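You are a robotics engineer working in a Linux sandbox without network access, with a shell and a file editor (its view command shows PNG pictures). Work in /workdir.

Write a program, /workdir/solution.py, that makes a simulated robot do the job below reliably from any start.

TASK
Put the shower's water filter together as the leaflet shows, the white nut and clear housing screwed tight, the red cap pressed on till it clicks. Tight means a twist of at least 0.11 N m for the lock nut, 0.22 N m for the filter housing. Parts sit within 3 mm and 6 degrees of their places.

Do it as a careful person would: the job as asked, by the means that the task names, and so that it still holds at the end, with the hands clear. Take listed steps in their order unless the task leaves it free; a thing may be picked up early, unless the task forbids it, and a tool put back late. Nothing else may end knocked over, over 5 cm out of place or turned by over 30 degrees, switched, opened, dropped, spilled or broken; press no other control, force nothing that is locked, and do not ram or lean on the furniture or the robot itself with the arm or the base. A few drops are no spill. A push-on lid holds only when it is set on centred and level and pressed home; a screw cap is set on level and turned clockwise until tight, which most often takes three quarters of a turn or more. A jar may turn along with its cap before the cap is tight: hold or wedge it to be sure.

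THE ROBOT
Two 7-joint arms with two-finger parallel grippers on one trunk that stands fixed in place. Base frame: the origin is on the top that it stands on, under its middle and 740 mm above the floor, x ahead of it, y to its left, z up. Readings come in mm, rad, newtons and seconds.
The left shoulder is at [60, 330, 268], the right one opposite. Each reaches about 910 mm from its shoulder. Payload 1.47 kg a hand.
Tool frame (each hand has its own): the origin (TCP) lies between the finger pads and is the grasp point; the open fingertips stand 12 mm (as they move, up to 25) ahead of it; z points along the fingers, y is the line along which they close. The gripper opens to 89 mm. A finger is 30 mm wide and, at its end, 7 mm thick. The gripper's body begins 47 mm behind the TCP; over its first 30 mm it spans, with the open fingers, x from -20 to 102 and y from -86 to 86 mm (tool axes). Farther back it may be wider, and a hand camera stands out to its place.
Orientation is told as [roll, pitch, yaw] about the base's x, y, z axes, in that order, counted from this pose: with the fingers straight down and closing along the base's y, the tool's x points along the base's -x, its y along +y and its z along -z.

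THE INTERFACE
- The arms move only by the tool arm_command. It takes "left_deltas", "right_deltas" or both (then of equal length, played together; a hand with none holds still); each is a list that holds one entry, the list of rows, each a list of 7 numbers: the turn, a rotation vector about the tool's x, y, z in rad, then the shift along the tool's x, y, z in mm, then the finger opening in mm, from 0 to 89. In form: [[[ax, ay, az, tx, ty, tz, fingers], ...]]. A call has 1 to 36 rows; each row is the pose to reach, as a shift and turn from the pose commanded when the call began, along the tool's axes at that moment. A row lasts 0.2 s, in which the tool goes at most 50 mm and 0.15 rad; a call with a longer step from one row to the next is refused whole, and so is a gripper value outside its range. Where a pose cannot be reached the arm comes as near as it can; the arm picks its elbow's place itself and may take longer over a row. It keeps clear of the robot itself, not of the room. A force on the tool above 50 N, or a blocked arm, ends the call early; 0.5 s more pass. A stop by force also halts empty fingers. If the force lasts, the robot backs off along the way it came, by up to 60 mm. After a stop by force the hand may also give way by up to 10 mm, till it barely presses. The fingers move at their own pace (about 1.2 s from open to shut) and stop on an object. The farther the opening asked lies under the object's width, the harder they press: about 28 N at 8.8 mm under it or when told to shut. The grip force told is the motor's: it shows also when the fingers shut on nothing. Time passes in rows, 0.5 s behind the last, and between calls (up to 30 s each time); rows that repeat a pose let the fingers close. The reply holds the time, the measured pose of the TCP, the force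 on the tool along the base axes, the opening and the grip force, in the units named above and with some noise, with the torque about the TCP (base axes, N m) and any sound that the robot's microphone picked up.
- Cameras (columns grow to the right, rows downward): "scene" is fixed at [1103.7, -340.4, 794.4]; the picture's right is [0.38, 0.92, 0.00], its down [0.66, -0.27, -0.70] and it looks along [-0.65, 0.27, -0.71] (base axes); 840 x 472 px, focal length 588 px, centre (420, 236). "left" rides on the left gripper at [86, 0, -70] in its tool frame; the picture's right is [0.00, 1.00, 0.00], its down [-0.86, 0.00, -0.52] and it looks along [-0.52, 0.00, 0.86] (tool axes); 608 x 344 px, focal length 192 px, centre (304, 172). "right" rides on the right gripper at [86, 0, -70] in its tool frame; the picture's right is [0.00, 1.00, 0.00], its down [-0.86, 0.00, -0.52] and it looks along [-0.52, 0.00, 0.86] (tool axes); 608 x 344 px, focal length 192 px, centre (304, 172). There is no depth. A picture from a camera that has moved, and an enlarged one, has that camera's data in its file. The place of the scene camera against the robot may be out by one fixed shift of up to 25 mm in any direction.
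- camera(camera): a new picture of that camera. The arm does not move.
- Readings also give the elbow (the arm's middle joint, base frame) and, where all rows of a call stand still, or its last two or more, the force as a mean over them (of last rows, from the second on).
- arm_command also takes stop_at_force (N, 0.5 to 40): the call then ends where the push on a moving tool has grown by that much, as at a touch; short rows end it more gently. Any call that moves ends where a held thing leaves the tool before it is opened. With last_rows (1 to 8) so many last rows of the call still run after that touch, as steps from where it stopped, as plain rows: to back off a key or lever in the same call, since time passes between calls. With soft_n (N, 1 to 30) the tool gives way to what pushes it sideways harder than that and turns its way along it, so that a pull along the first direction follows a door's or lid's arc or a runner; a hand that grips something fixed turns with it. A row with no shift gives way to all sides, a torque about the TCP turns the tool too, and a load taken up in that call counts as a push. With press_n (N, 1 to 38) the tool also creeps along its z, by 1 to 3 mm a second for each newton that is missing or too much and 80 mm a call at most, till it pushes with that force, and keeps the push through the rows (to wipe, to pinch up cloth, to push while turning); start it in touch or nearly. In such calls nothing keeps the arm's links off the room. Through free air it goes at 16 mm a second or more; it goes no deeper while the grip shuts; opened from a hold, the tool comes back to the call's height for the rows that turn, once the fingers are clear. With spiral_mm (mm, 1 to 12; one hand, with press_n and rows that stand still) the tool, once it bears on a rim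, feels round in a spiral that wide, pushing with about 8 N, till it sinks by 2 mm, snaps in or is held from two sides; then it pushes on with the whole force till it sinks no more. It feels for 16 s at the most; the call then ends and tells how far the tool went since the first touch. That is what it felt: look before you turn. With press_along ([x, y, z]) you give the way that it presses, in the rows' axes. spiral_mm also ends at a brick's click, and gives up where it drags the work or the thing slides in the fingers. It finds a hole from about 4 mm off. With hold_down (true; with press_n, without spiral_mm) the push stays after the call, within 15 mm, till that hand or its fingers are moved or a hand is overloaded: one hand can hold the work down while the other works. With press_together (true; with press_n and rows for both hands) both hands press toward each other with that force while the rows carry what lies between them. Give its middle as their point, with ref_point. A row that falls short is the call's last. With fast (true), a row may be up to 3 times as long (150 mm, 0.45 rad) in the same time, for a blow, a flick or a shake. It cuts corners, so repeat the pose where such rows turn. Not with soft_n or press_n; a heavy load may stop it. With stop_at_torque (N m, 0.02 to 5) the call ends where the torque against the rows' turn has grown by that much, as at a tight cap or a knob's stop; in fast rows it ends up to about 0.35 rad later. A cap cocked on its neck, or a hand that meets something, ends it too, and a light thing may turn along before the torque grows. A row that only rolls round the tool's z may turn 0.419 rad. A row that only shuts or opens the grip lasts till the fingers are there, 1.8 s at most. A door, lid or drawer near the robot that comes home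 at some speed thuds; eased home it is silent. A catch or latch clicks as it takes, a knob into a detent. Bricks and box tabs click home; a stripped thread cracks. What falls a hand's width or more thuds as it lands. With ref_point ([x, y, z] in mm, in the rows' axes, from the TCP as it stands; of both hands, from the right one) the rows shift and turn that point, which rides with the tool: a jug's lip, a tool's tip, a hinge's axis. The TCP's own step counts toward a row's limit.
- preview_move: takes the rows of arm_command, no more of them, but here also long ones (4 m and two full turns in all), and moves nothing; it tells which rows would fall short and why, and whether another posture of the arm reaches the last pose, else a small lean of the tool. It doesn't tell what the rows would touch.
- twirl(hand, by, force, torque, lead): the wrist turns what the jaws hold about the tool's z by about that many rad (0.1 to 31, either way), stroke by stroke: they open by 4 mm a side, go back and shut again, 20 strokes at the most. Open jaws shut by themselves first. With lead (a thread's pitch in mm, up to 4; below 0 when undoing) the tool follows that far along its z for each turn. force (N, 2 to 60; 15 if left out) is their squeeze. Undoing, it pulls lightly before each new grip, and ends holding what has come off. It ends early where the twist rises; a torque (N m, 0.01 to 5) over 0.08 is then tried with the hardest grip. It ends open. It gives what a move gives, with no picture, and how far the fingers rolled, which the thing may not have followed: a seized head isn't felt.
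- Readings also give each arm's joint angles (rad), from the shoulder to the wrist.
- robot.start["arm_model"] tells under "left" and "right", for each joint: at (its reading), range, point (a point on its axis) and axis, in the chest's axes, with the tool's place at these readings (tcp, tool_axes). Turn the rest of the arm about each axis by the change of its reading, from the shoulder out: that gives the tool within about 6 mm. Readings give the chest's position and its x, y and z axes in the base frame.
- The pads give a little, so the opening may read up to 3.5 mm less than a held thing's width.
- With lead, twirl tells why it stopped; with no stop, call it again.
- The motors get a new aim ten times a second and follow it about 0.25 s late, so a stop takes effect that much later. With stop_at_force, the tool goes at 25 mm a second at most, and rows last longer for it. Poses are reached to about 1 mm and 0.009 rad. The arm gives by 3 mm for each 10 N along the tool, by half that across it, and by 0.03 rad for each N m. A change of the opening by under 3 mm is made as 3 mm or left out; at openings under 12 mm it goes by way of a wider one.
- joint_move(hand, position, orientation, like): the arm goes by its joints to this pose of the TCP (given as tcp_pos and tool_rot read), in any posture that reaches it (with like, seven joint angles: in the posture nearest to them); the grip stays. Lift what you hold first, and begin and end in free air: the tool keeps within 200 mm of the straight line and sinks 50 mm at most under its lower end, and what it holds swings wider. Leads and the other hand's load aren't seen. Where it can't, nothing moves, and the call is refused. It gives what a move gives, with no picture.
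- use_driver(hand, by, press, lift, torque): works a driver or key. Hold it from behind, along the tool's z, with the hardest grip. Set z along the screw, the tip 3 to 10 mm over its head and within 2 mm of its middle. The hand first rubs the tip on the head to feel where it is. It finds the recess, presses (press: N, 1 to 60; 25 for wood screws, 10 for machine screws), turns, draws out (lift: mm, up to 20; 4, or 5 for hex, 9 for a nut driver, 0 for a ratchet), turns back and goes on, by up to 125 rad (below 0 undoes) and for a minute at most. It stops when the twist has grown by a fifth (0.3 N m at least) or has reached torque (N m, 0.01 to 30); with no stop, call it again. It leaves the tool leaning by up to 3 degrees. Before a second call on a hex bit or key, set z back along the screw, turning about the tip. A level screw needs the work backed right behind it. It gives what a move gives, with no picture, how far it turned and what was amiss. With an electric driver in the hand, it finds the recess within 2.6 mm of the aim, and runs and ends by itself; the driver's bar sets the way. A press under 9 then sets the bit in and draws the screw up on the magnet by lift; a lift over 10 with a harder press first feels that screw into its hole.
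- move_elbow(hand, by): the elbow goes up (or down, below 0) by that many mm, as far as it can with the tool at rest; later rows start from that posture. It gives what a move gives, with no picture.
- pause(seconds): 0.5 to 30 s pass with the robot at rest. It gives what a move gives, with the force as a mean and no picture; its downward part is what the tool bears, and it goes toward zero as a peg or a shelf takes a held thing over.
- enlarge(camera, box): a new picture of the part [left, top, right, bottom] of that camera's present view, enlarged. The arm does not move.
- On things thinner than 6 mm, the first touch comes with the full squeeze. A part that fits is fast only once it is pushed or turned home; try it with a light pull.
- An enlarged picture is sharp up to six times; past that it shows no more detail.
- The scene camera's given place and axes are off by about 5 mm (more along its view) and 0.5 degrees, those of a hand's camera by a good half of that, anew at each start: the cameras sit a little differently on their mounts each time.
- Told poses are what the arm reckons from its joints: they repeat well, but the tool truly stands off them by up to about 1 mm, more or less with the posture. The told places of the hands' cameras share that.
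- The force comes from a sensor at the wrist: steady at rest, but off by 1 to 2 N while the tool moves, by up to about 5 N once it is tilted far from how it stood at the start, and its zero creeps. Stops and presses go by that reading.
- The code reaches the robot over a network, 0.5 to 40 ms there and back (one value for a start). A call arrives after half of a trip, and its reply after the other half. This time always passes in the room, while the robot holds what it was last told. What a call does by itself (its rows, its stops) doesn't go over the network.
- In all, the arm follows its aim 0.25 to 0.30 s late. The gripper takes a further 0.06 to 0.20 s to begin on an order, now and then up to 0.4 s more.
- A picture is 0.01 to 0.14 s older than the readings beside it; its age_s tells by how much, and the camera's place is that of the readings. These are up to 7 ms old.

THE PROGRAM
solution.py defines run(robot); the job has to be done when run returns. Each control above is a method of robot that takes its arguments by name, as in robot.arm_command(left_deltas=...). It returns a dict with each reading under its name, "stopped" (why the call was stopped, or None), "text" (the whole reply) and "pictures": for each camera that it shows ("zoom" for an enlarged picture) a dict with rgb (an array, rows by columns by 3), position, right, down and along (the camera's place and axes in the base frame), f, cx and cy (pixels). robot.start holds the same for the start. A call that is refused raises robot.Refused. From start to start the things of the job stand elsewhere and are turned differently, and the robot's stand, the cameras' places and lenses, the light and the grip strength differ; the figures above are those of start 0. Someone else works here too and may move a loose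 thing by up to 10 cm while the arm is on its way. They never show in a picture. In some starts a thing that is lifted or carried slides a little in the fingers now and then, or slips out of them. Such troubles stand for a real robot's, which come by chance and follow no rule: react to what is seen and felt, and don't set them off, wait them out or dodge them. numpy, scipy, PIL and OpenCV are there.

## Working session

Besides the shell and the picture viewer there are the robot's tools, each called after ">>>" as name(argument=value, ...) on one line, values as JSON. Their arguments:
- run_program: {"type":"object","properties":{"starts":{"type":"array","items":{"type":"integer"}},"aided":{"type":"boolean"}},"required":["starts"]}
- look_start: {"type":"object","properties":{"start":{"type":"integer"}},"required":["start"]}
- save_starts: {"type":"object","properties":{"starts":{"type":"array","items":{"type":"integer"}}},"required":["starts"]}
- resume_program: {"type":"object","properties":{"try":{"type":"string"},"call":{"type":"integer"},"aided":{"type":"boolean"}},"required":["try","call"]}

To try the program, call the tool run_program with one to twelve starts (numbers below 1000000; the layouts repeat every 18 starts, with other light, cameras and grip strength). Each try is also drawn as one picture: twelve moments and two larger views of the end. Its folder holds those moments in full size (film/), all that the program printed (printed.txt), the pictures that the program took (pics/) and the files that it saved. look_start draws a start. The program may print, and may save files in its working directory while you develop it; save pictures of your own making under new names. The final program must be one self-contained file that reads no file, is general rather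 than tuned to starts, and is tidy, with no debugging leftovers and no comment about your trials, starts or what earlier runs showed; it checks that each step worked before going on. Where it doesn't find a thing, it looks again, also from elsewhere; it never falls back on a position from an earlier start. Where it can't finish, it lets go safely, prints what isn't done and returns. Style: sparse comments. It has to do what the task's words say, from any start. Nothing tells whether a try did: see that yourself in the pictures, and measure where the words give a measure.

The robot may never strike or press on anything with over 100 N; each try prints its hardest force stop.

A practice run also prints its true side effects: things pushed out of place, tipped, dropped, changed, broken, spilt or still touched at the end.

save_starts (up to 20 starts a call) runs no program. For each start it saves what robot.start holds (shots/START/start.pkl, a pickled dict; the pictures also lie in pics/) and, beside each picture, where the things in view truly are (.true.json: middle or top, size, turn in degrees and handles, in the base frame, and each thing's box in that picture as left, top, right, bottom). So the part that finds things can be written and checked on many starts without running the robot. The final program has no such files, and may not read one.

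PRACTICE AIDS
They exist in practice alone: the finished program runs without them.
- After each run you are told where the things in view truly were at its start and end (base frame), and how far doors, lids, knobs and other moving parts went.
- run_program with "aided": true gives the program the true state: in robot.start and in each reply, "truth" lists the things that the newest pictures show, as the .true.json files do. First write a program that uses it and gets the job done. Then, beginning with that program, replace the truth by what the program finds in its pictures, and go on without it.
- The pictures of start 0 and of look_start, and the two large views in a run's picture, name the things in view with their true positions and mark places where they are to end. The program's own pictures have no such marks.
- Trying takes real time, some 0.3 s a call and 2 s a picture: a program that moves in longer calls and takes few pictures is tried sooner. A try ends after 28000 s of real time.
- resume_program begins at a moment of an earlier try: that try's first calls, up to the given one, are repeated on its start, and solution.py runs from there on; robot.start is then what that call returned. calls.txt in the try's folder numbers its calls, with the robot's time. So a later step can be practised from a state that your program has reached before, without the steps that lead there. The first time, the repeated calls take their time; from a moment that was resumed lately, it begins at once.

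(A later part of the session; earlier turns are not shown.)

>>> run_program(starts=[4,48,14,45], aided=true)

```text
start 4: the program ran to its end; ended at 397 s after 267 calls; force stops 0; side effects: none; picture: runs/031_start4/film.png
truly, at the start (base frame, mm): water filter base middle [462.0, -177.0, 69.0], turned -150.0 degrees; sealing ring middle [660.0, -216.0, 14.0], turned 90.0 degrees; steel strainer middle [339.0, -188.0, 9.0], turned 81.0 degrees; gold cartridge middle [180.0, -72.0, 10.0], turned -96.0 degrees; orange cartridge middle [265.0, -176.0, 14.0], turned 81.0 degrees; black cartridge middle [326.0, -267.0, 14.0], turned 81.0 degrees; sediment pad middle [191.0, -164.0, 9.0], turned 81.0 degrees; lock nut middle [635.0, -135.0, 12.0], turned 90.0 degrees; filter housing middle [772.0, -160.0, 73.0], turned 90.0 degrees; dust cap middle [698.0, -135.0, 12.0], turned 90.0 degrees; filter leaflet middle [658.0, 125.0, 133.0], turned 3.0 degrees; small red t-shirt middle [296.0, 146.0, 11.0], its own corners (two of the hem, then the upper outer ends) [[269.0, 255.0, 12.0], [343.0, 255.0, 8.0], [362.0, 176.0, 9.0], [231.0, 174.0, 11.0]], the middle of its top edge [291.0, 258.0, 8.0], 27% lying open; filter layer tray middle [258.0, -216.0, 7.0], turned -9.0 degrees
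truly, at the end (base frame, mm): water filter base middle [462.0, -177.0, 69.0], turned -150.0 degrees; sealing ring middle [660.0, -216.0, 14.0], turned 90.0 degrees; steel strainer middle [339.0, -188.0, 9.0], turned 81.0 degrees; gold cartridge middle [184.0, -70.0, 10.0], turned -56.0 degrees; orange cartridge middle [265.0, -176.0, 14.0], turned 81.0 degrees; black cartridge middle [326.0, -267.0, 14.0], turned 81.0 degrees; sediment pad middle [191.0, -164.0, 9.0], turned 81.0 degrees; lock nut middle [586.0, -56.0, 8.0], turned 77.0 degrees; filter housing middle [772.0, -160.0, 73.0], turned 90.0 degrees; dust cap middle [649.0, -134.0, 12.0], turned -119.0 degrees
  toppled gold cartridge [181.0, -66.0, 20.0] yaw 160.0 tilt 90 t 76.8
    the gold cartridge lay on its side
     now gold cartridge [183.0, -68.0, 10.0] yaw -57.0 tilt 0 t 115.3
  end gold cartridge [184.0, -70.0, 10.0] yaw -56.0 tilt 0 t 137.0
  toppled lock nut [634.0, -134.0, 18.0] yaw -175.0 tilt 90 t 203.4
    the lock nut lay on its side
     now lock nut [587.0, -55.0, 8.0] yaw 77.0 tilt 0 t 242.4
  end lock nut [586.0, -56.0, 8.0] yaw 77.0 tilt 0 t 272.8
  toppled dust cap [651.0, -131.0, 17.0] yaw -16.0 tilt 90 t 302.3
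    the dust cap lay on its side
     now dust cap [650.0, -134.0, 12.0] yaw -119.0 tilt 0 t 340.3
  end dust cap [649.0, -134.0, 12.0] yaw -119.0 tilt 0 t 368.0
setup filter housing no way to turn the filter housing over was found
  toppled filter housing [772.0, -160.0, 73.0] yaw 90.0 tilt 0 t 374.1
  end filter housing [772.0, -160.0, 73.0] yaw 90.0 tilt 0 t 393.5
t 397.5 real 668 cpu 34

start 48: the program ran to its end; ended at 534 s after 325 calls; force stops 2, the hardest at 50 N; side effects: none; picture: runs/031_start48/film.png
truly, at the start (base frame, mm): water filter base middle [519.0, 157.0, 69.0], turned -169.0 degrees; sealing ring middle [566.0, 310.0, 14.0], turned 180.0 degrees; steel strainer middle [490.0, -25.0, 9.0], turned -180.0 degrees; gold cartridge middle [586.0, -103.0, 14.0], turned -55.0 degrees; orange cartridge middle [490.0, -100.0, 14.0], turned -180.0 degrees; black cartridge middle [570.0, -25.0, 14.0], turned -180.0 degrees; sediment pad middle [422.0, -209.0, 5.0], turned 8.0 degrees; lock nut middle [485.0, 285.0, 12.0], turned 180.0 degrees; filter housing middle [510.0, 422.0, 73.0], turned 180.0 degrees; dust cap middle [485.0, 348.0, 12.0], turned 180.0 degrees; filter leaflet middle [259.0, 278.0, 133.0], turned 80.0 degrees; filter layer tray middle [530.0, -100.0, 7.0], turned 90.0 degrees; small red t-shirt middle [204.0, -54.0, 11.0], its own corners (two of the hem, then the upper outer ends) [[95.0, -81.0, 12.0], [95.0, -7.0, 8.0], [174.0, 12.0, 9.0], [176.0, -119.0, 11.0]], the middle of its top edge [92.0, -59.0, 8.0], 27% lying open; filter housing tray middle [530.0, 360.0, 7.0], turned 90.0 degrees
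truly, at the end (base frame, mm): water filter base middle [519.0, 157.0, 69.0], turned -169.0 degrees; sealing ring middle [566.0, 310.0, 14.0], turned -180.0 degrees; steel strainer middle [490.0, -25.0, 9.0], turned 180.0 degrees; gold cartridge middle [675.0, -103.0, 10.0], turned 179.0 degrees; orange cartridge middle [490.0, -100.0, 14.0], turned 180.0 degrees; black cartridge middle [570.0, -25.0, 14.0], turned 180.0 degrees; sediment pad middle [422.0, -209.0, 5.0], turned 8.0 degrees; lock nut middle [508.0, 302.0, 12.0], turned -177.0 degrees; filter housing middle [515.0, 419.0, 73.0], turned 142.0 degrees; dust cap middle [710.0, 447.0, 8.0], turned 103.0 degrees; filter leaflet middle [263.0, 276.0, 133.0], turned 80.0 degrees
  toppled gold cartridge [673.0, -99.0, 20.0] yaw 117.0 tilt 90 t 72.2
    the gold cartridge slipped out of the fingers
     now gold cartridge [674.0, -102.0, 10.0] yaw 180.0 tilt 0 t 87.3
  end gold cartridge [675.0, -103.0, 10.0] yaw 179.0 tilt 0 t 110.5
setup lock nut the hand met something while turning the lock nut over
  toppled lock nut [508.0, 301.0, 12.0] yaw -177.0 tilt 0 t 188.4
  end lock nut [508.0, 302.0, 12.0] yaw -177.0 tilt 0 t 226.8
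  toppled dust cap [554.0, 407.0, 17.0] yaw 51.0 tilt 90 t 273.4
    the dust cap lay on its side
     now dust cap [646.0, 390.0, 13.0] yaw -158.0 tilt 90 t 314.7
    the fingers met something at the dust cap
     now dust cap [646.0, 390.0, 13.0] yaw -158.0 tilt 90 t 328.2
    the dust cap lay on its side
     now dust cap [642.0, 387.0, 13.0] yaw 117.0 tilt 90 t 367.9
    the dust cap lay on its side
     now dust cap [710.0, 447.0, 8.0] yaw 103.0 tilt 0 t 410.7
  end dust cap [710.0, 447.0, 8.0] yaw 103.0 tilt 0 t 433.9
  toppled filter housing [515.0, 417.0, 33.0] yaw -131.0 tilt 90 t 469.2
    the filter housing lay on its side
     now filter housing [515.0, 419.0, 73.0] yaw 142.0 tilt 0 t 508.8
  end filter housing [515.0, 419.0, 73.0] yaw 142.0 tilt 0 t 529.3
t 534.0 real 886 cpu 40

start 14: the program ran to its end; ended at 393 s after 273 calls; force stops 0; side effects: none; picture: runs/031_start14/film.png
truly, at the start (base frame, mm): water filter base middle [528.0, -123.0, 69.0], turned -81.0 degrees; sealing ring middle [660.0, -216.0, 14.0], turned 90.0 degrees; steel strainer middle [338.0, -175.0, 9.0], turned 82.0 degrees; gold cartridge middle [216.0, -250.0, 14.0], turned 50.0 degrees; orange cartridge middle [264.0, -165.0, 14.0], turned 82.0 degrees; black cartridge middle [328.0, -255.0, 14.0], turned 82.0 degrees; sediment pad middle [190.0, -155.0, 9.0], turned 82.0 degrees; lock nut middle [635.0, -135.0, 12.0], turned 90.0 degrees; filter housing middle [772.0, -160.0, 73.0], turned 90.0 degrees; dust cap middle [698.0, -135.0, 12.0], turned 90.0 degrees; small red t-shirt middle [296.0, 146.0, 11.0], its own corners (two of the hem, then the upper outer ends) [[269.0, 255.0, 12.0], [343.0, 255.0, 8.0], [362.0, 176.0, 9.0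], [231.0, 174.0, 11.0]], the middle of its top edge [291.0, 258.0, 8.0], 27% lying open; filter layer tray middle [259.0, -205.0, 7.0], turned -8.0 degrees
truly, at the end (base frame, mm): water filter base middle [528.0, -123.0, 69.0], turned -81.0 degrees; sealing ring middle [660.0, -216.0, 14.0], turned 90.0 degrees; steel strainer middle [338.0, -175.0, 9.0], turned 82.0 degrees; gold cartridge middle [216.0, -250.0, 14.0], turned 50.0 degrees; orange cartridge middle [253.0, -166.0, 14.0], turned 84.0 degrees; black cartridge middle [328.0, -255.0, 14.0], turned 82.0 degrees; sediment pad middle [190.0, -155.0, 9.0], turned 82.0 degrees; lock nut middle [639.0, -135.0, 12.0], turned 50.0 degrees; filter housing middle [772.0, -160.0, 73.0], turned 90.0 degrees; dust cap middle [657.0, -57.0, 8.0], turned -118.0 degrees
  toppled orange cartridge [259.0, -162.0, 24.0] yaw -178.0 tilt 90 t 72.8
    the orange cartridge slipped out of the fingers
     now orange cartridge [251.0, -172.0, 24.0] yaw -163.0 tilt 90 t 94.2
    the orange cartridge lay on its side
     now orange cartridge [252.0, -167.0, 14.0] yaw 84.0 tilt 180 t 132.3
  end orange cartridge [253.0, -166.0, 14.0] yaw 84.0 tilt 180 t 155.9
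  toppled lock nut [639.0, -135.0, 18.0] yaw -175.0 tilt 90 t 197.5
    the lock nut lay on its side
     now lock nut [640.0, -135.0, 12.0] yaw 42.0 tilt 0 t 235.8
  end lock nut [639.0, -135.0, 12.0] yaw 50.0 tilt 0 t 257.1
  toppled dust cap [656.0, -54.0, 13.0] yaw 12.0 tilt 87 t 293.9
    the dust cap lay on its side
     now dust cap [657.0, -56.0, 8.0] yaw -118.0 tilt 0 t 338.2
  end dust cap [657.0, -57.0, 8.0] yaw -118.0 tilt 0 t 363.8
setup filter housing no way to turn the filter housing over was found
  toppled filter housing [772.0, -160.0, 73.0] yaw 90.0 tilt 0 t 369.7
  end filter housing [772.0, -160.0, 73.0] yaw 90.0 tilt 0 t 388.8
t 392.8 real 676 cpu 34

start 45: the program ran to its end; ended at 94 s after 141 calls; force stops 0; side effects: filter zinc is still touched; picture: runs/031_start45/film.png
truly, at the start (base frame, mm): water filter base middle [489.0, -164.0, 69.0], turned -176.0 degrees; sealing ring middle [652.0, -206.0, 14.0], turned 89.0 degrees; steel strainer middle [330.0, -160.0, 9.0], turned 86.0 degrees; gold cartridge middle [195.0, -236.0, 14.0], turned -7.0 degrees; orange cartridge middle [255.0, -154.0, 14.0], turned 86.0 degrees; black cartridge middle [324.0, -239.0, 14.0], turned 86.0 degrees; sediment pad middle [180.0, -149.0, 9.0], turned 86.0 degrees; lock nut middle [628.0, -125.0, 12.0], turned 89.0 degrees; filter housing middle [765.0, -152.0, 73.0], turned 89.0 degrees; dust cap middle [691.0, -126.0, 12.0], turned 89.0 degrees; small red t-shirt middle [296.0, 146.0, 11.0], its own corners (two of the hem, then the upper outer ends) [[269.0, 255.0, 12.0], [343.0, 255.0, 8.0], [362.0, 176.0, 9.0], [231.0, 174.0, 11.0]], the middle of its top edge [291.0, 258.0, 8.0], 27% lying open; filter layer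 tray middle [252.0, -194.0, 7.0], turned -4.0 degrees; filter leaflet middle [710.0, 125.0, 133.0], turned -5.0 degrees; filter housing tray middle [703.0, -171.0, 7.0], turned -1.0 degrees
truly, at the end (base frame, mm): water filter base middle [489.0, -164.0, 69.0], turned -176.0 degrees; sealing ring middle [652.0, -206.0, 14.0], turned 89.0 degrees; steel strainer middle [330.0, -160.0, 9.0], turned 86.0 degrees; gold cartridge middle [194.0, -236.0, 153.0], turned -8.0 degrees; orange cartridge middle [255.0, -154.0, 14.0], turned 86.0 degrees; black cartridge middle [324.0, -239.0, 14.0], turned 86.0 degrees; sediment pad middle [180.0, -149.0, 9.0], turned 86.0 degrees; lock nut middle [628.0, -125.0, 12.0], turned 89.0 degrees; filter housing middle [765.0, -152.0, 73.0], turned 89.0 degrees; dust cap middle [691.0, -126.0, 12.0], turned 89.0 degrees; filter layer tray middle [252.0, -194.0, 7.0], turned -4.0 degrees; small red t-shirt middle [296.0, 146.0, 11.0], its own corners (two of the hem, then the upper outer ends) [[269.0, 255.0, 12.0], [343.0, 255.0, 8.0], [362.0, 176.0, 9.0], [231.0, 174.0, 11.0]], the middle of its top edge [291.0, 258.0, 8.0], 27% lying open
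setup gold cartridge no way to turn the gold cartridge over was found
  toppled gold cartridge [195.0, -236.0, 14.0] yaw -7.0 tilt 0 t 56.2
    no way to reach there was found
     now gold cartridge [195.0, -236.0, 14.0] yaw -7.0 tilt 0 t 68.4
ommand(hand, self.rows(hand, path[k:k + size], opening), **options)
               for k in range(0, len(path), size))
  File "solution.py", line 627, in <genexpr>
    return any(self.command(hand, self.rows(hand, path[k:k + size], opening), **options)
               ~~~~~~~~~~~~^^^^^^^^^^^^^^^^^^^^^^^^^^^^^^^^^^^^^^^^^^^^^^^^^^^^^^^^^^^^^
  File "solution.py", line 586, in command
    return self.note(hand, self.robot.arm_command(**{f'{hand}_deltas': [rows]}, **options))
                           ~~~~~~~~~~~~~~~~~~~~~~^^^^^^^^^^^^^^^^^^^^^^^^^^^^^^^^^^^^^^^^^
  File "solution.py", line 1410, in g
    r = fn(**k); _S['n'] += 1; s._note(r)
    return self._answer()
           ~~~~~~~~~~~~^^
Refused: row 1 steps farther than a row can; nothing moved

t 93.6 real 249 cpu 12
```

```bash
cd /workdir; sed -n '/turn_over/,$p' runs/031_start45/log.txt | cut -c1-260 | head -150
```

```text
  42.1 #25 turn_over gold cartridge [194.0, -237.0, 18.0] [-1.34, -0.55, 0.23, 1.02, 1.8, 2.59, 3.37, 4.16]
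  42.1 #25  ease_to
  42.1 #26     . preview left hand would fall short: row 1, 2, 3 (row 1: the arm would meet the other arm; short by 28.0 mm and 0.279 rad; another posture of the arm reaches the last pose)
  42.1 #27     . preview left hand would fall short: row 2, 3, 4, 5 (row 2: the arm would meet the other arm; short by 6.0 mm and 0.052 rad; another posture of the arm reaches the last pose)
  42.1 #27   swing left [194.37, -236.4, 205.0, 4.16, 0.35]
  44.4 #28      . arm l 6  [206.100,-200.900,389.900] F [-0.500,-0.200,-0.800] M 0.050 w 88.800 j [2.28, -0.18, -1.08, 1.89, 0.47, 0.93, -1.12]  
  46.4 #29      . joi l 0 {like:[1.233,0.184,0.001,1.439..7]} [194.000,-236.000,389.500] F [-0.300,-0.200,-0.300] M 0.010 w 88.800 j [1.2, 0.18, 0.04, 1.44, 0.27, 1.31, -0.93]  
  46.4 #29   <- swing True
  46.4 #30     . preview left hand would fall short: row 1, 2, 3 (row 1: the arm would meet the other arm; short by 183.0 mm and 0.0 rad; another posture of the arm reaches the last pose)
  46.4 #30   travel -> False
  46.4 #31     . preview left hand would fall short: row 1, 2, 3, 4, 5, 6, 7 (row 1: the arm would meet the other arm; short by 45.0 mm and 0.576 rad; another posture of the arm reaches the last 
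  46.4 #32     . preview left hand would fall short: row 3, 4, 5, 6, 7, 8, 9, 10 (row 3: the arm would meet the other arm; short by 23.0 mm and 0.489 rad; another posture of the arm reaches the l
  46.4 #33     . preview left hand would fall short: row 1, 2, 3, 4, 5, 6, 7, 8 (row 1: the arm would meet the other arm; short by 10.0 mm and 0.559 rad; another posture of the arm reaches the la
  46.4 #34     . preview left hand would fall short: row 3, 4, 5, 6, 7, 8, 9, 10, 11 (row 3: the arm is stretched; short by 5.0 mm and 0.489 rad; another posture of the arm reaches the last pose)
  46.4 #34   swing left [204.41, -234.54, 205.0, 0.23, 0.35]
  46.4 #34   <- swing False
  46.4 #34   travel -> False
  46.4 #35     . preview left hand would fall short: row 1, 2, 3, 4, 5, 6, 7, 8, 9 (row 1: the arm would meet the other arm; short by 30.0 mm and 0.506 rad; another posture of the arm reaches the
  46.4 #36     . preview left hand would fall short: row 3, 4, 5, 6, 7, 8, 9 (row 3: the arm would meet the other arm; short by 28.0 mm and 0.489 rad; another posture of the arm reaches the last 
  46.4 #37     . preview left hand would fall short: row 1, 2, 3, 4, 5, 6, 7, 8, 9, 10 (row 1: the arm would meet the other arm; short by 7.0 mm and 0.506 rad; another posture of the arm reaches 
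  46.4 #38     . preview left hand would fall short: row 3, 4, 5, 6, 7, 8, 9, 10 (row 3: the arm is stretched; short by 4.0 mm and 0.314 rad; another posture of the arm reaches the last pose)
  46.4 #38   swing left [199.62, -227.9, 205.0, 1.02, 0.35]
  46.4 #38   <- swing False
  46.4 #38   travel -> False
  46.4 #39     . preview left hand would fall short: row 1, 2, 3, 4, 5, 6 (row 1: the arm would meet the other arm; short by 61.0 mm and 0.506 rad; another posture of the arm reaches the last pos
  46.4 #40     . preview left hand would fall short: row 3, 4, 5, 6, 7, 8, 9, 10, 11 (row 3: the arm would meet the other arm; short by 20.0 mm and 0.524 rad; another posture of the arm reaches t
  46.4 #41     . preview left hand would fall short: row 1, 2, 3, 4, 5, 6, 7 (row 1: the arm would meet the other arm; short by 13.0 mm and 0.506 rad; another posture of the arm reaches the last 
  46.4 #42     . preview left hand would fall short: row 3, 4, 5, 6, 7, 8, 9, 10, 11, 12 (row 3: the arm is stretched; short by 5.0 mm and 0.576 rad; another posture of the arm reaches the last p
  46.4 #42   swing left [203.1, -242.62, 205.0, -0.55, 0.35]
  49.4 #43      . joi l 0 {like:[1.436,0.211,-0.012,1.404..7]} [202.700,-242.800,389.600] F [-0.400,-0.400,0.300] M 0.020 w 88.800 j [1.43, 0.21, -0.0, 1.4, -0.28, 1.31, 0.92]  
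  49.4 #43   <- swing True
  49.4 #44     . preview left hand would fall short: row 1, 2, 3, 4 (row 1: the arm would meet the other arm; short by 146.0 mm and 0.0 rad; another posture of the arm reaches the last pose)
  49.4 #44   travel -> False
  49.4 #45     . preview left hand would fall short: row 1, 2, 3, 4, 5, 6 (row 1: the arm would meet the other arm; short by 26.0 mm and 0.332 rad; another posture of the arm reaches the last pos
  49.4 #46     . preview left hand would fall short: row 1, 2, 3, 4, 5, 6, 7, 8, 9 (row 1: the arm would meet the other arm; short by 23.0 mm and 0.489 rad; another posture of the arm reaches the
  49.4 #47     . preview left hand would fall short: row 1, 2, 3, 4, 5, 6, 7 (row 1: the arm would meet the other arm; short by 4.0 mm and 0.209 rad; another posture of the arm reaches the last p
  49.4 #48     . preview left hand would fall short: row 1, 2, 3, 4, 5, 6, 7, 8, 9, 10 (row 1: the arm would meet the other arm; short by 5.0 mm and 0.489 rad; another posture of the arm reaches 
  49.4 #48   swing left [194.68, -236.84, 205.0, 3.37, 0.35]
  53.1 #49      . joi l 0 {like:[1.092,0.289,0.113,1.244..7]} [185.700,-197.800,389.700] F [-0.100,-0.200,-0.700] M -0.010 w 88.800 j [1.04, 0.3, 0.18, 1.24, 0.3, 1.65, -1.68]  
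  53.1 #49   <- swing True
  53.1 #50     . preview left hand would fall short: row 1, 2, 3 (row 1: the arm would meet the other arm; short by 114.0 mm and 0.0 rad; another posture of the arm reaches the last pose)
  53.1 #50   travel -> False
  53.1 #51     . preview left hand would fall short: row 1, 2, 3, 4 (row 1: the arm would meet the other arm; short by 47.0 mm and 0.192 rad; another posture of the arm reaches the last pose)
  53.1 #52     . preview left hand would fall short: row 2, 3, 4, 5 (row 2: the arm is stretched; short by 12.0 mm and 0.157 rad; another posture of the arm reaches the last pose)
  53.1 #52   swing left [194.6, -237.37, 205.0, 2.59, 0.35]
  54.6 #53      . joi l 0 {like:[1.027,0.415,0.297,1.030..7]} [175.900,-159.400,389.800] F [0.300,-0.100,-0.500] M 0.000 w 88.800 j [1.02, 0.42, 0.3, 1.03, 0.13, 1.96, -2.34]  
  54.6 #53   <- swing True
  54.6 #54     . preview left hand would fall short: row 1, 2, 3 (row 1: the arm would meet the other arm; short by 171.0 mm and 0.0 rad; another posture of the arm reaches the last pose)
  54.6 #54   travel -> False
  54.6 #55     . preview left hand would fall short: row 2, 3, 4, 5, 6 (row 2: the arm would meet the other arm; short by 15.0 mm and 0.175 rad; another posture of the arm reaches the last pose)
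  54.6 #56     . preview left hand would fall short: row 1, 2, 3, 4, 5, 6, 7, 8, 9 (row 1: the arm would meet the other arm; short by 7.0 mm and 0.14 rad; another posture of the arm reaches the l
  54.6 #57     . preview left hand would fall short: row 3, 4, 5, 6, 7 (row 3: the arm would meet the other arm; short by 5.0 mm and 0.122 rad; another posture of the arm reaches the last pose)
  54.6 #58     . preview left hand would fall short: row 2, 3, 4, 5, 6, 7, 8, 9, 10 (row 2: joint 7 at its end (1 is at the shoulder); short by 5.0 mm and 0.157 rad; another posture of the arm re
  54.6 #58   swing left [193.84, -236.32, 205.0, -1.34, 0.35]
  54.6 #58   <- swing False
  54.6 #58   travel -> False
  54.6 #59     . preview left hand would fall short: row 1, 2, 3, 4, 5 (row 1: the arm would meet the other arm; short by 73.0 mm and 0.297 rad; another posture of the arm reaches the last pose)
  54.6 #60     . preview left hand would fall short: row 1, 2, 3, 4, 5, 6 (row 1: the arm would meet the other arm; short by 21.0 mm and 0.209 rad; another posture of the arm reaches the last pos
  54.6 #60   swing left [191.54, -226.59, 205.0, 1.8, 0.35]
  54.6 #60   <- swing False
  54.6 #60   travel -> False
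  54.6 #60  !! ease_to Retry('no way to turn the gold cartridge over was found')
  54.6 #60 !! turn_over Retry('no way to turn the gold cartridge over was found')
  54.6 #60 put_back
  55.5 #61    . arm l 1  [176.000,-159.500,390.200] F [0.100,-0.100,-0.600] M 0.000 w 88.800 j [1.02, 0.42, 0.3, 1.03, 0.13, 1.96, -2.34]  
  56.2 #62    . arm l 1  [176.000,-159.900,390.300] F [0.200,0.000,-0.500] M 0.000 w 88.800 j [1.03, 0.42, 0.3, 1.02, 0.13, 1.97, -2.34]  
  56.2 #63   . pic 12 {camera:scene} 
  56.2 #64   . pic 13 {camera:left} 
  56.2 #64 pick gold cartridge
  56.2 #64  approach gold cartridge
  56.2 #64   pickings -> [St(2.1,l,-2.27,0),St(2.2,l,-2.09,0),St(2.3,l,-1.92,0),St(2.4,l,2.81,0)..23]
  56.2 #64   park right
  59.7 #66     . arm l 13  [224.900,-199.100,204.500] F [-0.500,-0.500,-0.800] M 0.020 w 88.800 j [0.87, 0.17, 0.22, 2.05, 0.87, 0.84, -1.77]  
  59.7 #66   travel -> True
  59.7 #66   first_reached -> St(2.1,l,-2.27,0)
  59.7 #66   glance left [194.0, -237.0] gold cartridge
  59.7 #67      . pic 14 {camera:left, box:[132,86,477,281]} 
  59.7 #67      truth gold cartridge [195.000,-236.000,14.000] [4.000,24.000] tilt 0
  59.7 #67    find -> {sediment :[[179.0, -149.0],0.629], orange ca:[[254.0, -154.0],0.593], gold cart:[[194.0, -237.0],0.559]}
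  59.7 #67    find_fallen -> [[194.0, -245.0],1.580,0.203]
  59.7 #67   <- glance True
  59.7 #67  <- approach [[194.0, -237.0],3,None]
  59.7 #67  pickings -> [St(1.8,l,-2.27,0),St(1.9,l,-2.09,0),St(2.1,l,-1.92,0),St(2.2,l,-2.44,0)..13]
  59.7 #67  park right
  59.7 #68    . preview left hand would fall short: row 1, 2 (row 1: the arm would meet the other arm; short by 10.0 mm and 0.0 rad; another posture of the arm reaches the last pose)
  59.7 #69    . preview left hand would fall short: row 3, 4 (row 3: the arm would meet the other arm; short by 124.0 mm and 0.0 rad; another posture of the arm reaches the last pose)
  59.7 #69  swing left [196.72, -233.74, 205.0, -2.27, 0.7]
  62.1 #70     . arm l 6  [225.200,-199.100,390.100] F [-0.400,-0.200,-1.000] M 0.030 w 88.800 j [0.82, 0.03, 0.21, 1.72, 0.7, 1.22, -1.44]  
  63.1 #71     . joi l 0 {like:[1.183,0.087,-0.073,1.667..7]} [196.800,-234.600,389.500] F [-0.600,-0.400,-1.000] M 0.040 w 88.800 j [1.15, 0.09, -0.04, 1.66, 0.7, 1.17, -1.37]  
  63.1 #71  <- swing True
  63.1 #72    . preview left hand would fall short: row 1, 2 (row 1: the arm would meet the other arm; short by 124.0 mm and 0.0 rad; another posture of the arm reaches the last pose)
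  63.1 #72  travel -> False
  63.1 #72  park right
  63.1 #73    . preview left hand would fall short: row 1, 2 (row 1: the arm would meet the other arm; short by 134.0 mm and 0.262 rad; another posture of the arm reaches the last pose)
  63.1 #74    . preview left hand would fall short: row 1, 2, 3 (row 1: the arm would meet the other arm; short by 24.0 mm and 0.227 rad; another posture of the arm reaches the last pose)
  63.1 #74  swing left [195.44, -233.0, 205.0, -1.92, 0.7]
  63.1 #74  <- swing False
  63.1 #74  travel -> False
  63.1 #74  park right
  63.1 #75    . preview left hand would fall short: row 1, 2 (row 1: the arm would meet the other arm; short by 22.0 mm and 0.035 rad; another posture of the arm reaches the last pose)
  63.1 #76    . preview left hand would fall short: row 2, 3 (row 2: the arm would meet the other arm; short by 21.0 mm and 0.0 rad; another posture of the arm reaches the last pose)
  63.1 #76  swing left [197.68, -234.87, 205.0, -2.62, 0.7]
  64.3 #77     . joi l 0 {like:[0.988,0.288,0.094,1.374..7]} [197.300,-235.600,389.800] F [-0.200,-0.300,-1.000] M 0.000 w 88.800 j [0.96, 0.29, 0.13, 1.38, 0.67, 1.47, -1.6]  
  64.3 #77  <- swing True
  64.3 #78    . preview left hand would fall short: row 1, 2 (row 1: the arm would meet the other arm; short by 20.0 mm and 0.0 rad; another posture of the arm reaches the last pose)
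  64.3 #78  travel -> False
  64.3 #78  park right
  64.3 #79    . preview left hand would fall short: row 1, 2, 3 (row 1: the arm would meet the other arm; short by 6.0 mm and 0.035 rad; another posture of the arm reaches the last pose)
  64.3 #80    . preview left hand would fall short: row 1, 2, 3, 4, 5, 6, 7, 8, 9, 10 (row 1: the arm would meet the other arm; short by 3.0 mm and 0.105 rad; another posture of the arm reaches 
  64.3 #81    . preview left hand would fall short: row 2, 3, 4 (row 2: the arm is stretched; short by 18.0 mm and 0.471 rad; another posture of the arm reaches the last pose)
  64.3 #82    . preview left hand would fall short: row 2, 3, 4, 5, 6, 7, 8, 9, 10, 11 (row 2: the arm would meet the other arm; short by 4.0 mm and 0.541 rad; another posture of the arm reaches
  64.3 #82  travel -> False
  64.3 #82  park right
  64.3 #83    . preview left hand would fall short: row 2, 3 (row 2: the arm would meet the other arm; short by 78.0 mm and 0.297 rad; another posture of the arm reaches the last pose)
  64.3 #84    . preview left hand would fall short: row 2, 3, 4 (row 2: the arm is stretched; short by 4.0 mm and 0.087 rad; another posture of the arm reaches the last pose)
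  64.3 #84  swing left [198.19, -237.67, 205.0, 2.98, 0.7]
  65.7 #85     . joi l 0 {like:[0.834,0.468,0.334,1.076..7]} [179.600,-161.000,389.600] F [0.700,0.600,-0.500] M 0.050 w 88.800 j [0.81, 0.47, 0.37, 1.08, 0.46, 1.97, -2.02]  
  65.7 #85  <- swing True
  65.7 #86    . preview left hand would fall short: row 1, 2 (row 1: the arm would meet the other arm; short by 143.0 mm and 0.0 rad; another posture of the arm reaches the last pose)
  65.7 #86  travel -> False
  65.7 #86  park right
  65.7 #87    . preview left hand would fall short: row 1, 2 (row 1: the arm would meet the other arm; short by 139.0 mm and 0.227 rad; another posture of the arm reaches the last pose)
  65.7 #88    . preview left hand would fall short: row 2, 3 (row 2: the arm would meet the other arm; short by 74.0 mm and 0.0 rad; another posture of the arm reaches the last pose)
  65.7 #88  swing left [198.18, -236.26, 205.0, -2.97, 0.7]
  66.9 #89     . joi l 0 {like:[0.887,0.382,0.208,1.215..7]} [188.700,-197.500,389.900] F [0.000,0.100,-0.900] M 0.020 w 88.800 j [0.86, 0.39, 0.25, 1.21, 0.58, 1.75, -1.82]  
  66.9 #89  <- swing True
  66.9 #90    . preview left hand would fall short: row 1, 2 (row 1: the arm would meet the other arm; short by 83.0 mm and 0.0 rad; another posture of the arm reaches the last pose)
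  66.9 #90  travel -> False
  66.9 #90  park right
  66.9 #91    . preview left hand would fall short: row 4 (row 4: the arm would meet the other arm; short by 133.0 mm and 0.0 rad; another posture of the arm reaches the last pose)
  66.9 #92    . preview left hand would fall short: row 1, 2, 3, 4, 5, 6, 7, 8, 9, 10 (row 1: the arm is stretched; short by 4.0 mm and 0.122 rad; another posture of the arm reaches the last pos
  66.9 #93    . preview left hand would fall short: row 3, 4, 5 (row 3: the arm would meet the other arm; short by 19.0 mm and 0.506 rad; another posture of the arm reaches the last pose)
  66.9 #94    . preview left hand would fall short: row 1, 2, 3, 4, 5, 6, 7, 8, 9, 10, 11 (row 1: the arm is stretched; short by 2.0 mm and 0.157 rad; another posture of the arm reaches the last
  66.9 #94  swing left [193.98, -232.75, 205.0, -1.57, 0.7]
  66.9 #94  <- swing False
  66.9 #94  travel -> False
  66.9 #94  !! first_reached Retry('no way to reach there was found')
  66.9 #94 !! pick Retry('no way to reach there was found')
  66.9 #94 put_back
  67.7 #95    . arm l 1  [188.700,-197.500,389.800] F [0.100,0.100,-1.100] M 0.020 w 88.800 j [0.86, 0.39, 0.25, 1.22, 0.58, 1.75, -1.82]  
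  68.4 #96    . arm l 1  [188.700,-197.600,389.800] F [0.000,0.000,-1.100] M 0.010 w 88.800 j [0.86, 0.39, 0.25, 1.21, 0.58, 1.75, -1.82]  
  68.4 #97   . pic 15 {camera:scene} 
  68.4 #98   . pic 16 {camera:left} 
  68.4 #98 pick gold cartridge
  68.4 #98  approach gold cartridge
  68.4 #98   pickings -> [St(2.0,l,-2.27,0),St(2.1,l,-2.09,0),St(2.2,l,-1.92,0),St(2.4,l,-2.44,0)..23]
  68.4 #98   park right
  70.7 #100     . arm l 7  [225.800,-198.200,204.500] F [-0.300,-0.300,-0.700] M 0.030 w 88.800 j [0.85, 0.17, 0.23, 2.05, 0.86, 0.85, -1.76]  
  70.7 #100   travel -> True
  70.7 #100   first_reached -> St(2.0,l,-2.27,0)
```

```bash
cd /workdir; grep -n "overload\|force\|slipped\|met some" runs/031_start48/log.txt | cut -c1-300 | grep -v "stop_at_force" | head -20; echo; grep -n -B14 -A3 "slipped" runs/031_start48/log.txt | cut -c1-250 | head -50;  grep -n -B10 -A3 "slipped" runs/031_start14/log.txt | cut -c1-250 | head -40
```

```text
84:  69.5 #35    . arm r 22 {stop_at_f:2} [662.700,-111.800,38.700] F [-0.500,-0.100,-0.300] M -0.040 w 40.900 j [1.1, 0.84, -0.79, 1.99, 2.7, 0.63, -2.27] stopped in row 14 (right hand): the force on the tool changed by as much as was asked; the 
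118:  85.4 #53  !! turn_over Retry('the gold cartridge slipped out of the fingers')
119:  85.4 #53 !! pick Retry('the gold cartridge slipped out of the fingers')
159: 107.6 #71    . arm r 9 {stop_at_f:3} [670.400,-105.500,32.600] F [-0.400,0.200,-0.500] M -0.040 w 41.600 j [0.81, 0.75, -0.45, 1.81, 1.9, 0.29, -1.76] stopped in row 9 (right hand): the force on the tool changed by as much as was asked; the  
247: 173.5 #110     . arm l 4  [496.900,299.900,120.100] F [0.000,-1.200,4.400] M -0.020 w 27.700 j [-0.3, 0.5, -0.01, 1.87, 0.71, 1.54, -2.58] stopped in row 4 (left hand): the force on the tool passed its limit at 50 N (the readings 
248: 173.5 #110  !! ease_to Retry('the hand met something while turning the lock nut over')
249: 173.5 #110 !! turn_over Retry('the hand met something while turning the lock nut over')
255: 183.7 #114    . arm l 10  [487.200,285.900,31.900] F [-3.000,1.000,3.400] M 0.000 w 27.700 j [-0.5, 0.29, 0.77, 2.53, -1.74, 0.74, 2.48] stopped in row 10 (left hand): the force on the tool passed its limit at 50 N (the reading 
257: 184.6 #115    . arm l 16 {stop_at_f:3} [487.200,285.900,31.900] F [-1.500,1.500,3.000] M 0.000 w 27.700 j [-0.5, 0.29, 0.77, 2.53, -1.74, 0.74, 2.48] stopped in row 2 (left hand): the force on the tool changed by as much as was asked; the c 
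295: 224.0 #136    . arm l 9 {stop_at_f:3} [513.700,305.300,37.300] F [0.000,0.500,0.300] M 0.040 w 28.700 j [0.74, 1.31, -1.29, 1.46, 1.06, 2.0, 2.83] stopped in row 9 (left hand): the force on the tool changed by as much as was asked; the c 
335: 270.3 #159    . arm l 18 {stop_at_f:2} [566.400,399.300,34.600] F [0.100,1.200,1.100] M 0.110 w 26.400 j [0.35, 1.22, -0.49, 0.97, -0.14, 1.84, 2.44] stopped in row 11 (left hand): the force on the tool changed by as much as was asked; the  
404: 325.4 #194     . arm l 7 {stop_at_f:3} [642.200,401.300,38.600] F [0.200,0.400,0.700] M -0.010 w 47.900 j [-0.3, 0.61, 0.1, 1.8, 0.44, 0.72, 1.41] stopped in row 7 (left hand): the force on the tool changed by as much as was asked; the c 
405: 325.4 #194  !! turn_over Retry('the fingers met something at the dust cap')
406: 325.4 #194 !! pick Retry('the fingers met something at the dust cap')
442: 363.1 #213     . arm l 18 {stop_at_f:2} [640.400,388.900,28.600] F [0.800,0.400,-0.200] M 0.000 w 26.700 j [-0.07, 0.53, -0.04, 2.07, -0.44, 0.23, 0.77] stopped in row 16 (left hand): the force on the tool changed by as much as was asked; the  
489: 405.9 #238     . arm l 19 {stop_at_f:2} [711.800,431.300,24.600] F [0.400,1.000,0.500] M 0.080 w 26.700 j [0.29, 1.19, -0.28, 1.04, -0.75, 1.32, 2.15] stopped in row 15 (left hand): the force on the tool changed by as much as was asked; the  
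528: 430.9 #257    . arm l 9 {stop_at_f:3} [708.100,444.500,34.100] F [0.100,0.600,0.100] M 0.000 w 26.400 j [0.17, 0.8, -0.24, 1.61, -0.84, 0.68, 1.91] stopped in row 9 (left hand): the force on the tool changed by as much as was asked; the c 
608: 504.6 #299     . arm l 26 {stop_at_f:2} [514.700,432.800,97.600] F [0.300,0.100,0.500] M -0.050 w 55.400 j [-0.75, 0.73, 0.12, 1.72, 0.82, 1.62, -2.55] stopped in row 23 (left hand): the force on the tool changed by as much as was asked; the  
646: 526.8 #318    . arm l 9 {stop_at_f:3} [515.400,424.400,101.700] F [0.200,0.200,0.300] M -0.030 w 55.400 j [-0.59, 0.4, 0.12, 1.98, 0.62, 1.2, -2.39] stopped in row 9 (left hand): the force on the tool changed by as much as was asked; the c 

104-  74.3 #42   ease_to
105-  74.3 #43      . preview right hand would fall short: row 4, 5, 6 (row 4: the arm is stretched; short by 4.0 mm and 0.175 rad; another posture of the arm reaches the last pose)
106-  74.3 #44      . preview right hand would fall short: row 5, 6, 7 (row 5: the arm is stretched; short by 10.0 mm and 0.559 rad; another posture of the arm reaches the last pose)
107-  74.3 #45      . preview right hand would fall short: row 4, 5, 6, 7, 8 (row 4: the arm is stretched; short by 2.0 mm and 0.07 rad; another posture of the arm reaches the last pose)
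108-  74.3 #46      . preview right hand would fall short: row 5, 6, 7, 8, 9 (row 5: joint 1 at its end (1 is at the shoulder); short by 8.0 mm and 0.489 rad; another posture of the arm reaches the la
109-  74.3 #46    travel -> False
110-  76.4 #48      . arm r 4  [672.000,-101.700,204.900] F [-0.300,0.300,-0.500] M -0.010 w 60.100 j [1.07, 0.59, -0.91, 1.65, 0.71, 0.85, -0.6]  
111-  76.4 #48    travel -> True
112-  77.8 #49      . arm r 4  [672.300,-101.200,106.900] F [0.000,-0.200,-0.500] M 0.010 w 60.100 j [1.0, 0.71, -0.78, 1.73, 0.89, 0.67, -0.74]  
113-  79.8 #50      . arm r 4 {stop_at_f:5} [671.400,-101.700,69.500] F [-0.200,0.000,-0.400] M 0.000 w 60.100 j [0.96, 0.77, -0.71, 1.73, 0.95, 0.6, -0.79]  
114-  79.8 #50   <- ease_to [671.69, -101.62, 36.47, 0.52, 0.35]
115-  82.2 #51     . arm r 9 {stop_at_f:3} [671.500,-101.600,36.700] F [-0.300,0.100,-0.600] M 0.000 w 60.100 j [0.94, 0.83, -0.68, 1.71, 1.01, 0.57, -0.83]  
116-  84.1 #52     . arm r 1  [671.500,-101.800,36.600] F [-0.200,0.000,-0.400] M 0.000 w 42.900 j [0.94, 0.83, -0.68, 1.71, 1.01, 0.57, -0.83]  
117-  85.4 #53     . arm r 6  [670.600,-100.400,175.100] F [-0.300,-0.100,-1.000] M 0.000 w 9.900 j [1.07, 0.51, -0.78, 1.88, 1.0, 0.45, -0.89] stopped in row 5 (right hand): the held thing left the tool; the commanded pose is now the 
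118:  85.4 #53  !! turn_over Retry('the gold cartridge slipped out of the fingers')
119:  85.4 #53 !! pick Retry('the gold cartridge slipped out of the fingers')
120-  85.4 #53 put_back
121-  86.6 #54    . arm r 1  [670.700,-100.300,175.100] F [-0.400,-0.200,-0.800] M -0.010 w 22.400 j [1.07, 0.51, -0.78, 1.88, 1.0, 0.45, -0.89]  
122-  87.3 #55    . arm r 1  [670.300,-99.900,204.800] F [-0.300,-0.300,-0.500] M 0.010 w 22.400 j [1.11, 0.47, -0.84, 1.87, 0.91, 0.5, -0.81]  
121-  77.5 #53   ease_to
122-  80.0 #55      . arm r 7  [259.500,-150.000,204.000] F [0.300,-0.100,0.300] M 0.030 w 60.100 j [-2.13, 1.01, 2.66, 2.89, -0.16, 0.98, -0.84]  
123-  80.0 #55    travel -> True
124-  81.9 #56      . arm r 7  [259.200,-150.300,111.200] F [-0.100,-0.100,-0.200] M 0.010 w 60.100 j [-1.71, 0.33, 2.61, 2.67, -0.43, 1.09, -0.39]  
125-  83.9 #57      . arm r 4 {stop_at_f:5} [259.200,-150.500,73.600] F [0.100,0.000,0.200] M 0.000 w 60.100 j [-1.68, 0.22, 2.56, 2.71, -0.43, 0.93, -0.39]  
126-  83.9 #57   <- ease_to [259.27, -150.14, 40.47, 1.6, -0.35]
127-  86.3 #58     . arm r 9 {stop_at_f:3} [259.100,-149.900,39.900] F [0.100,-0.100,0.200] M 0.000 w 60.100 j [-1.64, 0.08, 2.52, 2.72, -0.39, 0.79, -0.41]  
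128-  88.1 #59     . arm r 1  [259.100,-149.900,39.900] F [-0.200,0.000,0.400] M 0.010 w 42.800 j [-1.64, 0.08, 2.52, 2.72, -0.39, 0.79, -0.41]  
129-  90.5 #60     . arm r 12  [259.600,-150.000,133.400] F [0.700,-0.300,0.200] M -0.020 w 22.800 j [-1.24, 1.0, 2.1, 2.72, -0.88, 1.36, -0.08] stopped in row 5 (right hand): the held thing left the tool; the commanded pose is now the 
130-  92.0 #61     . arm r 5  [259.600,-150.000,133.300] F [-0.300,0.100,0.200] M 0.000 w 0.000 j [-1.24, 1.0, 2.1, 2.72, -0.88, 1.36, -0.08]  
131:  92.0 #61  !! turn_over Retry('the orange cartridge slipped out of the fingers')
132:  92.0 #61 !! pick Retry('the orange cartridge slipped out of the fingers')
133-  92.0 #61 put_back
134-  93.1 #62    . arm r 1  [259.600,-150.100,133.300] F [-0.200,0.100,0.400] M -0.010 w 12.000 j [-1.24, 1.0, 2.1, 2.72, -0.88, 1.36, -0.08]  
135-  94.2 #63    . arm r 3  [259.200,-150.400,205.600] F [-0.200,-0.200,-0.200] M 0.000 w 12.000 j [-1.24, 1.04, 2.29, 2.59, -0.73, 1.55, -0.1]  
```

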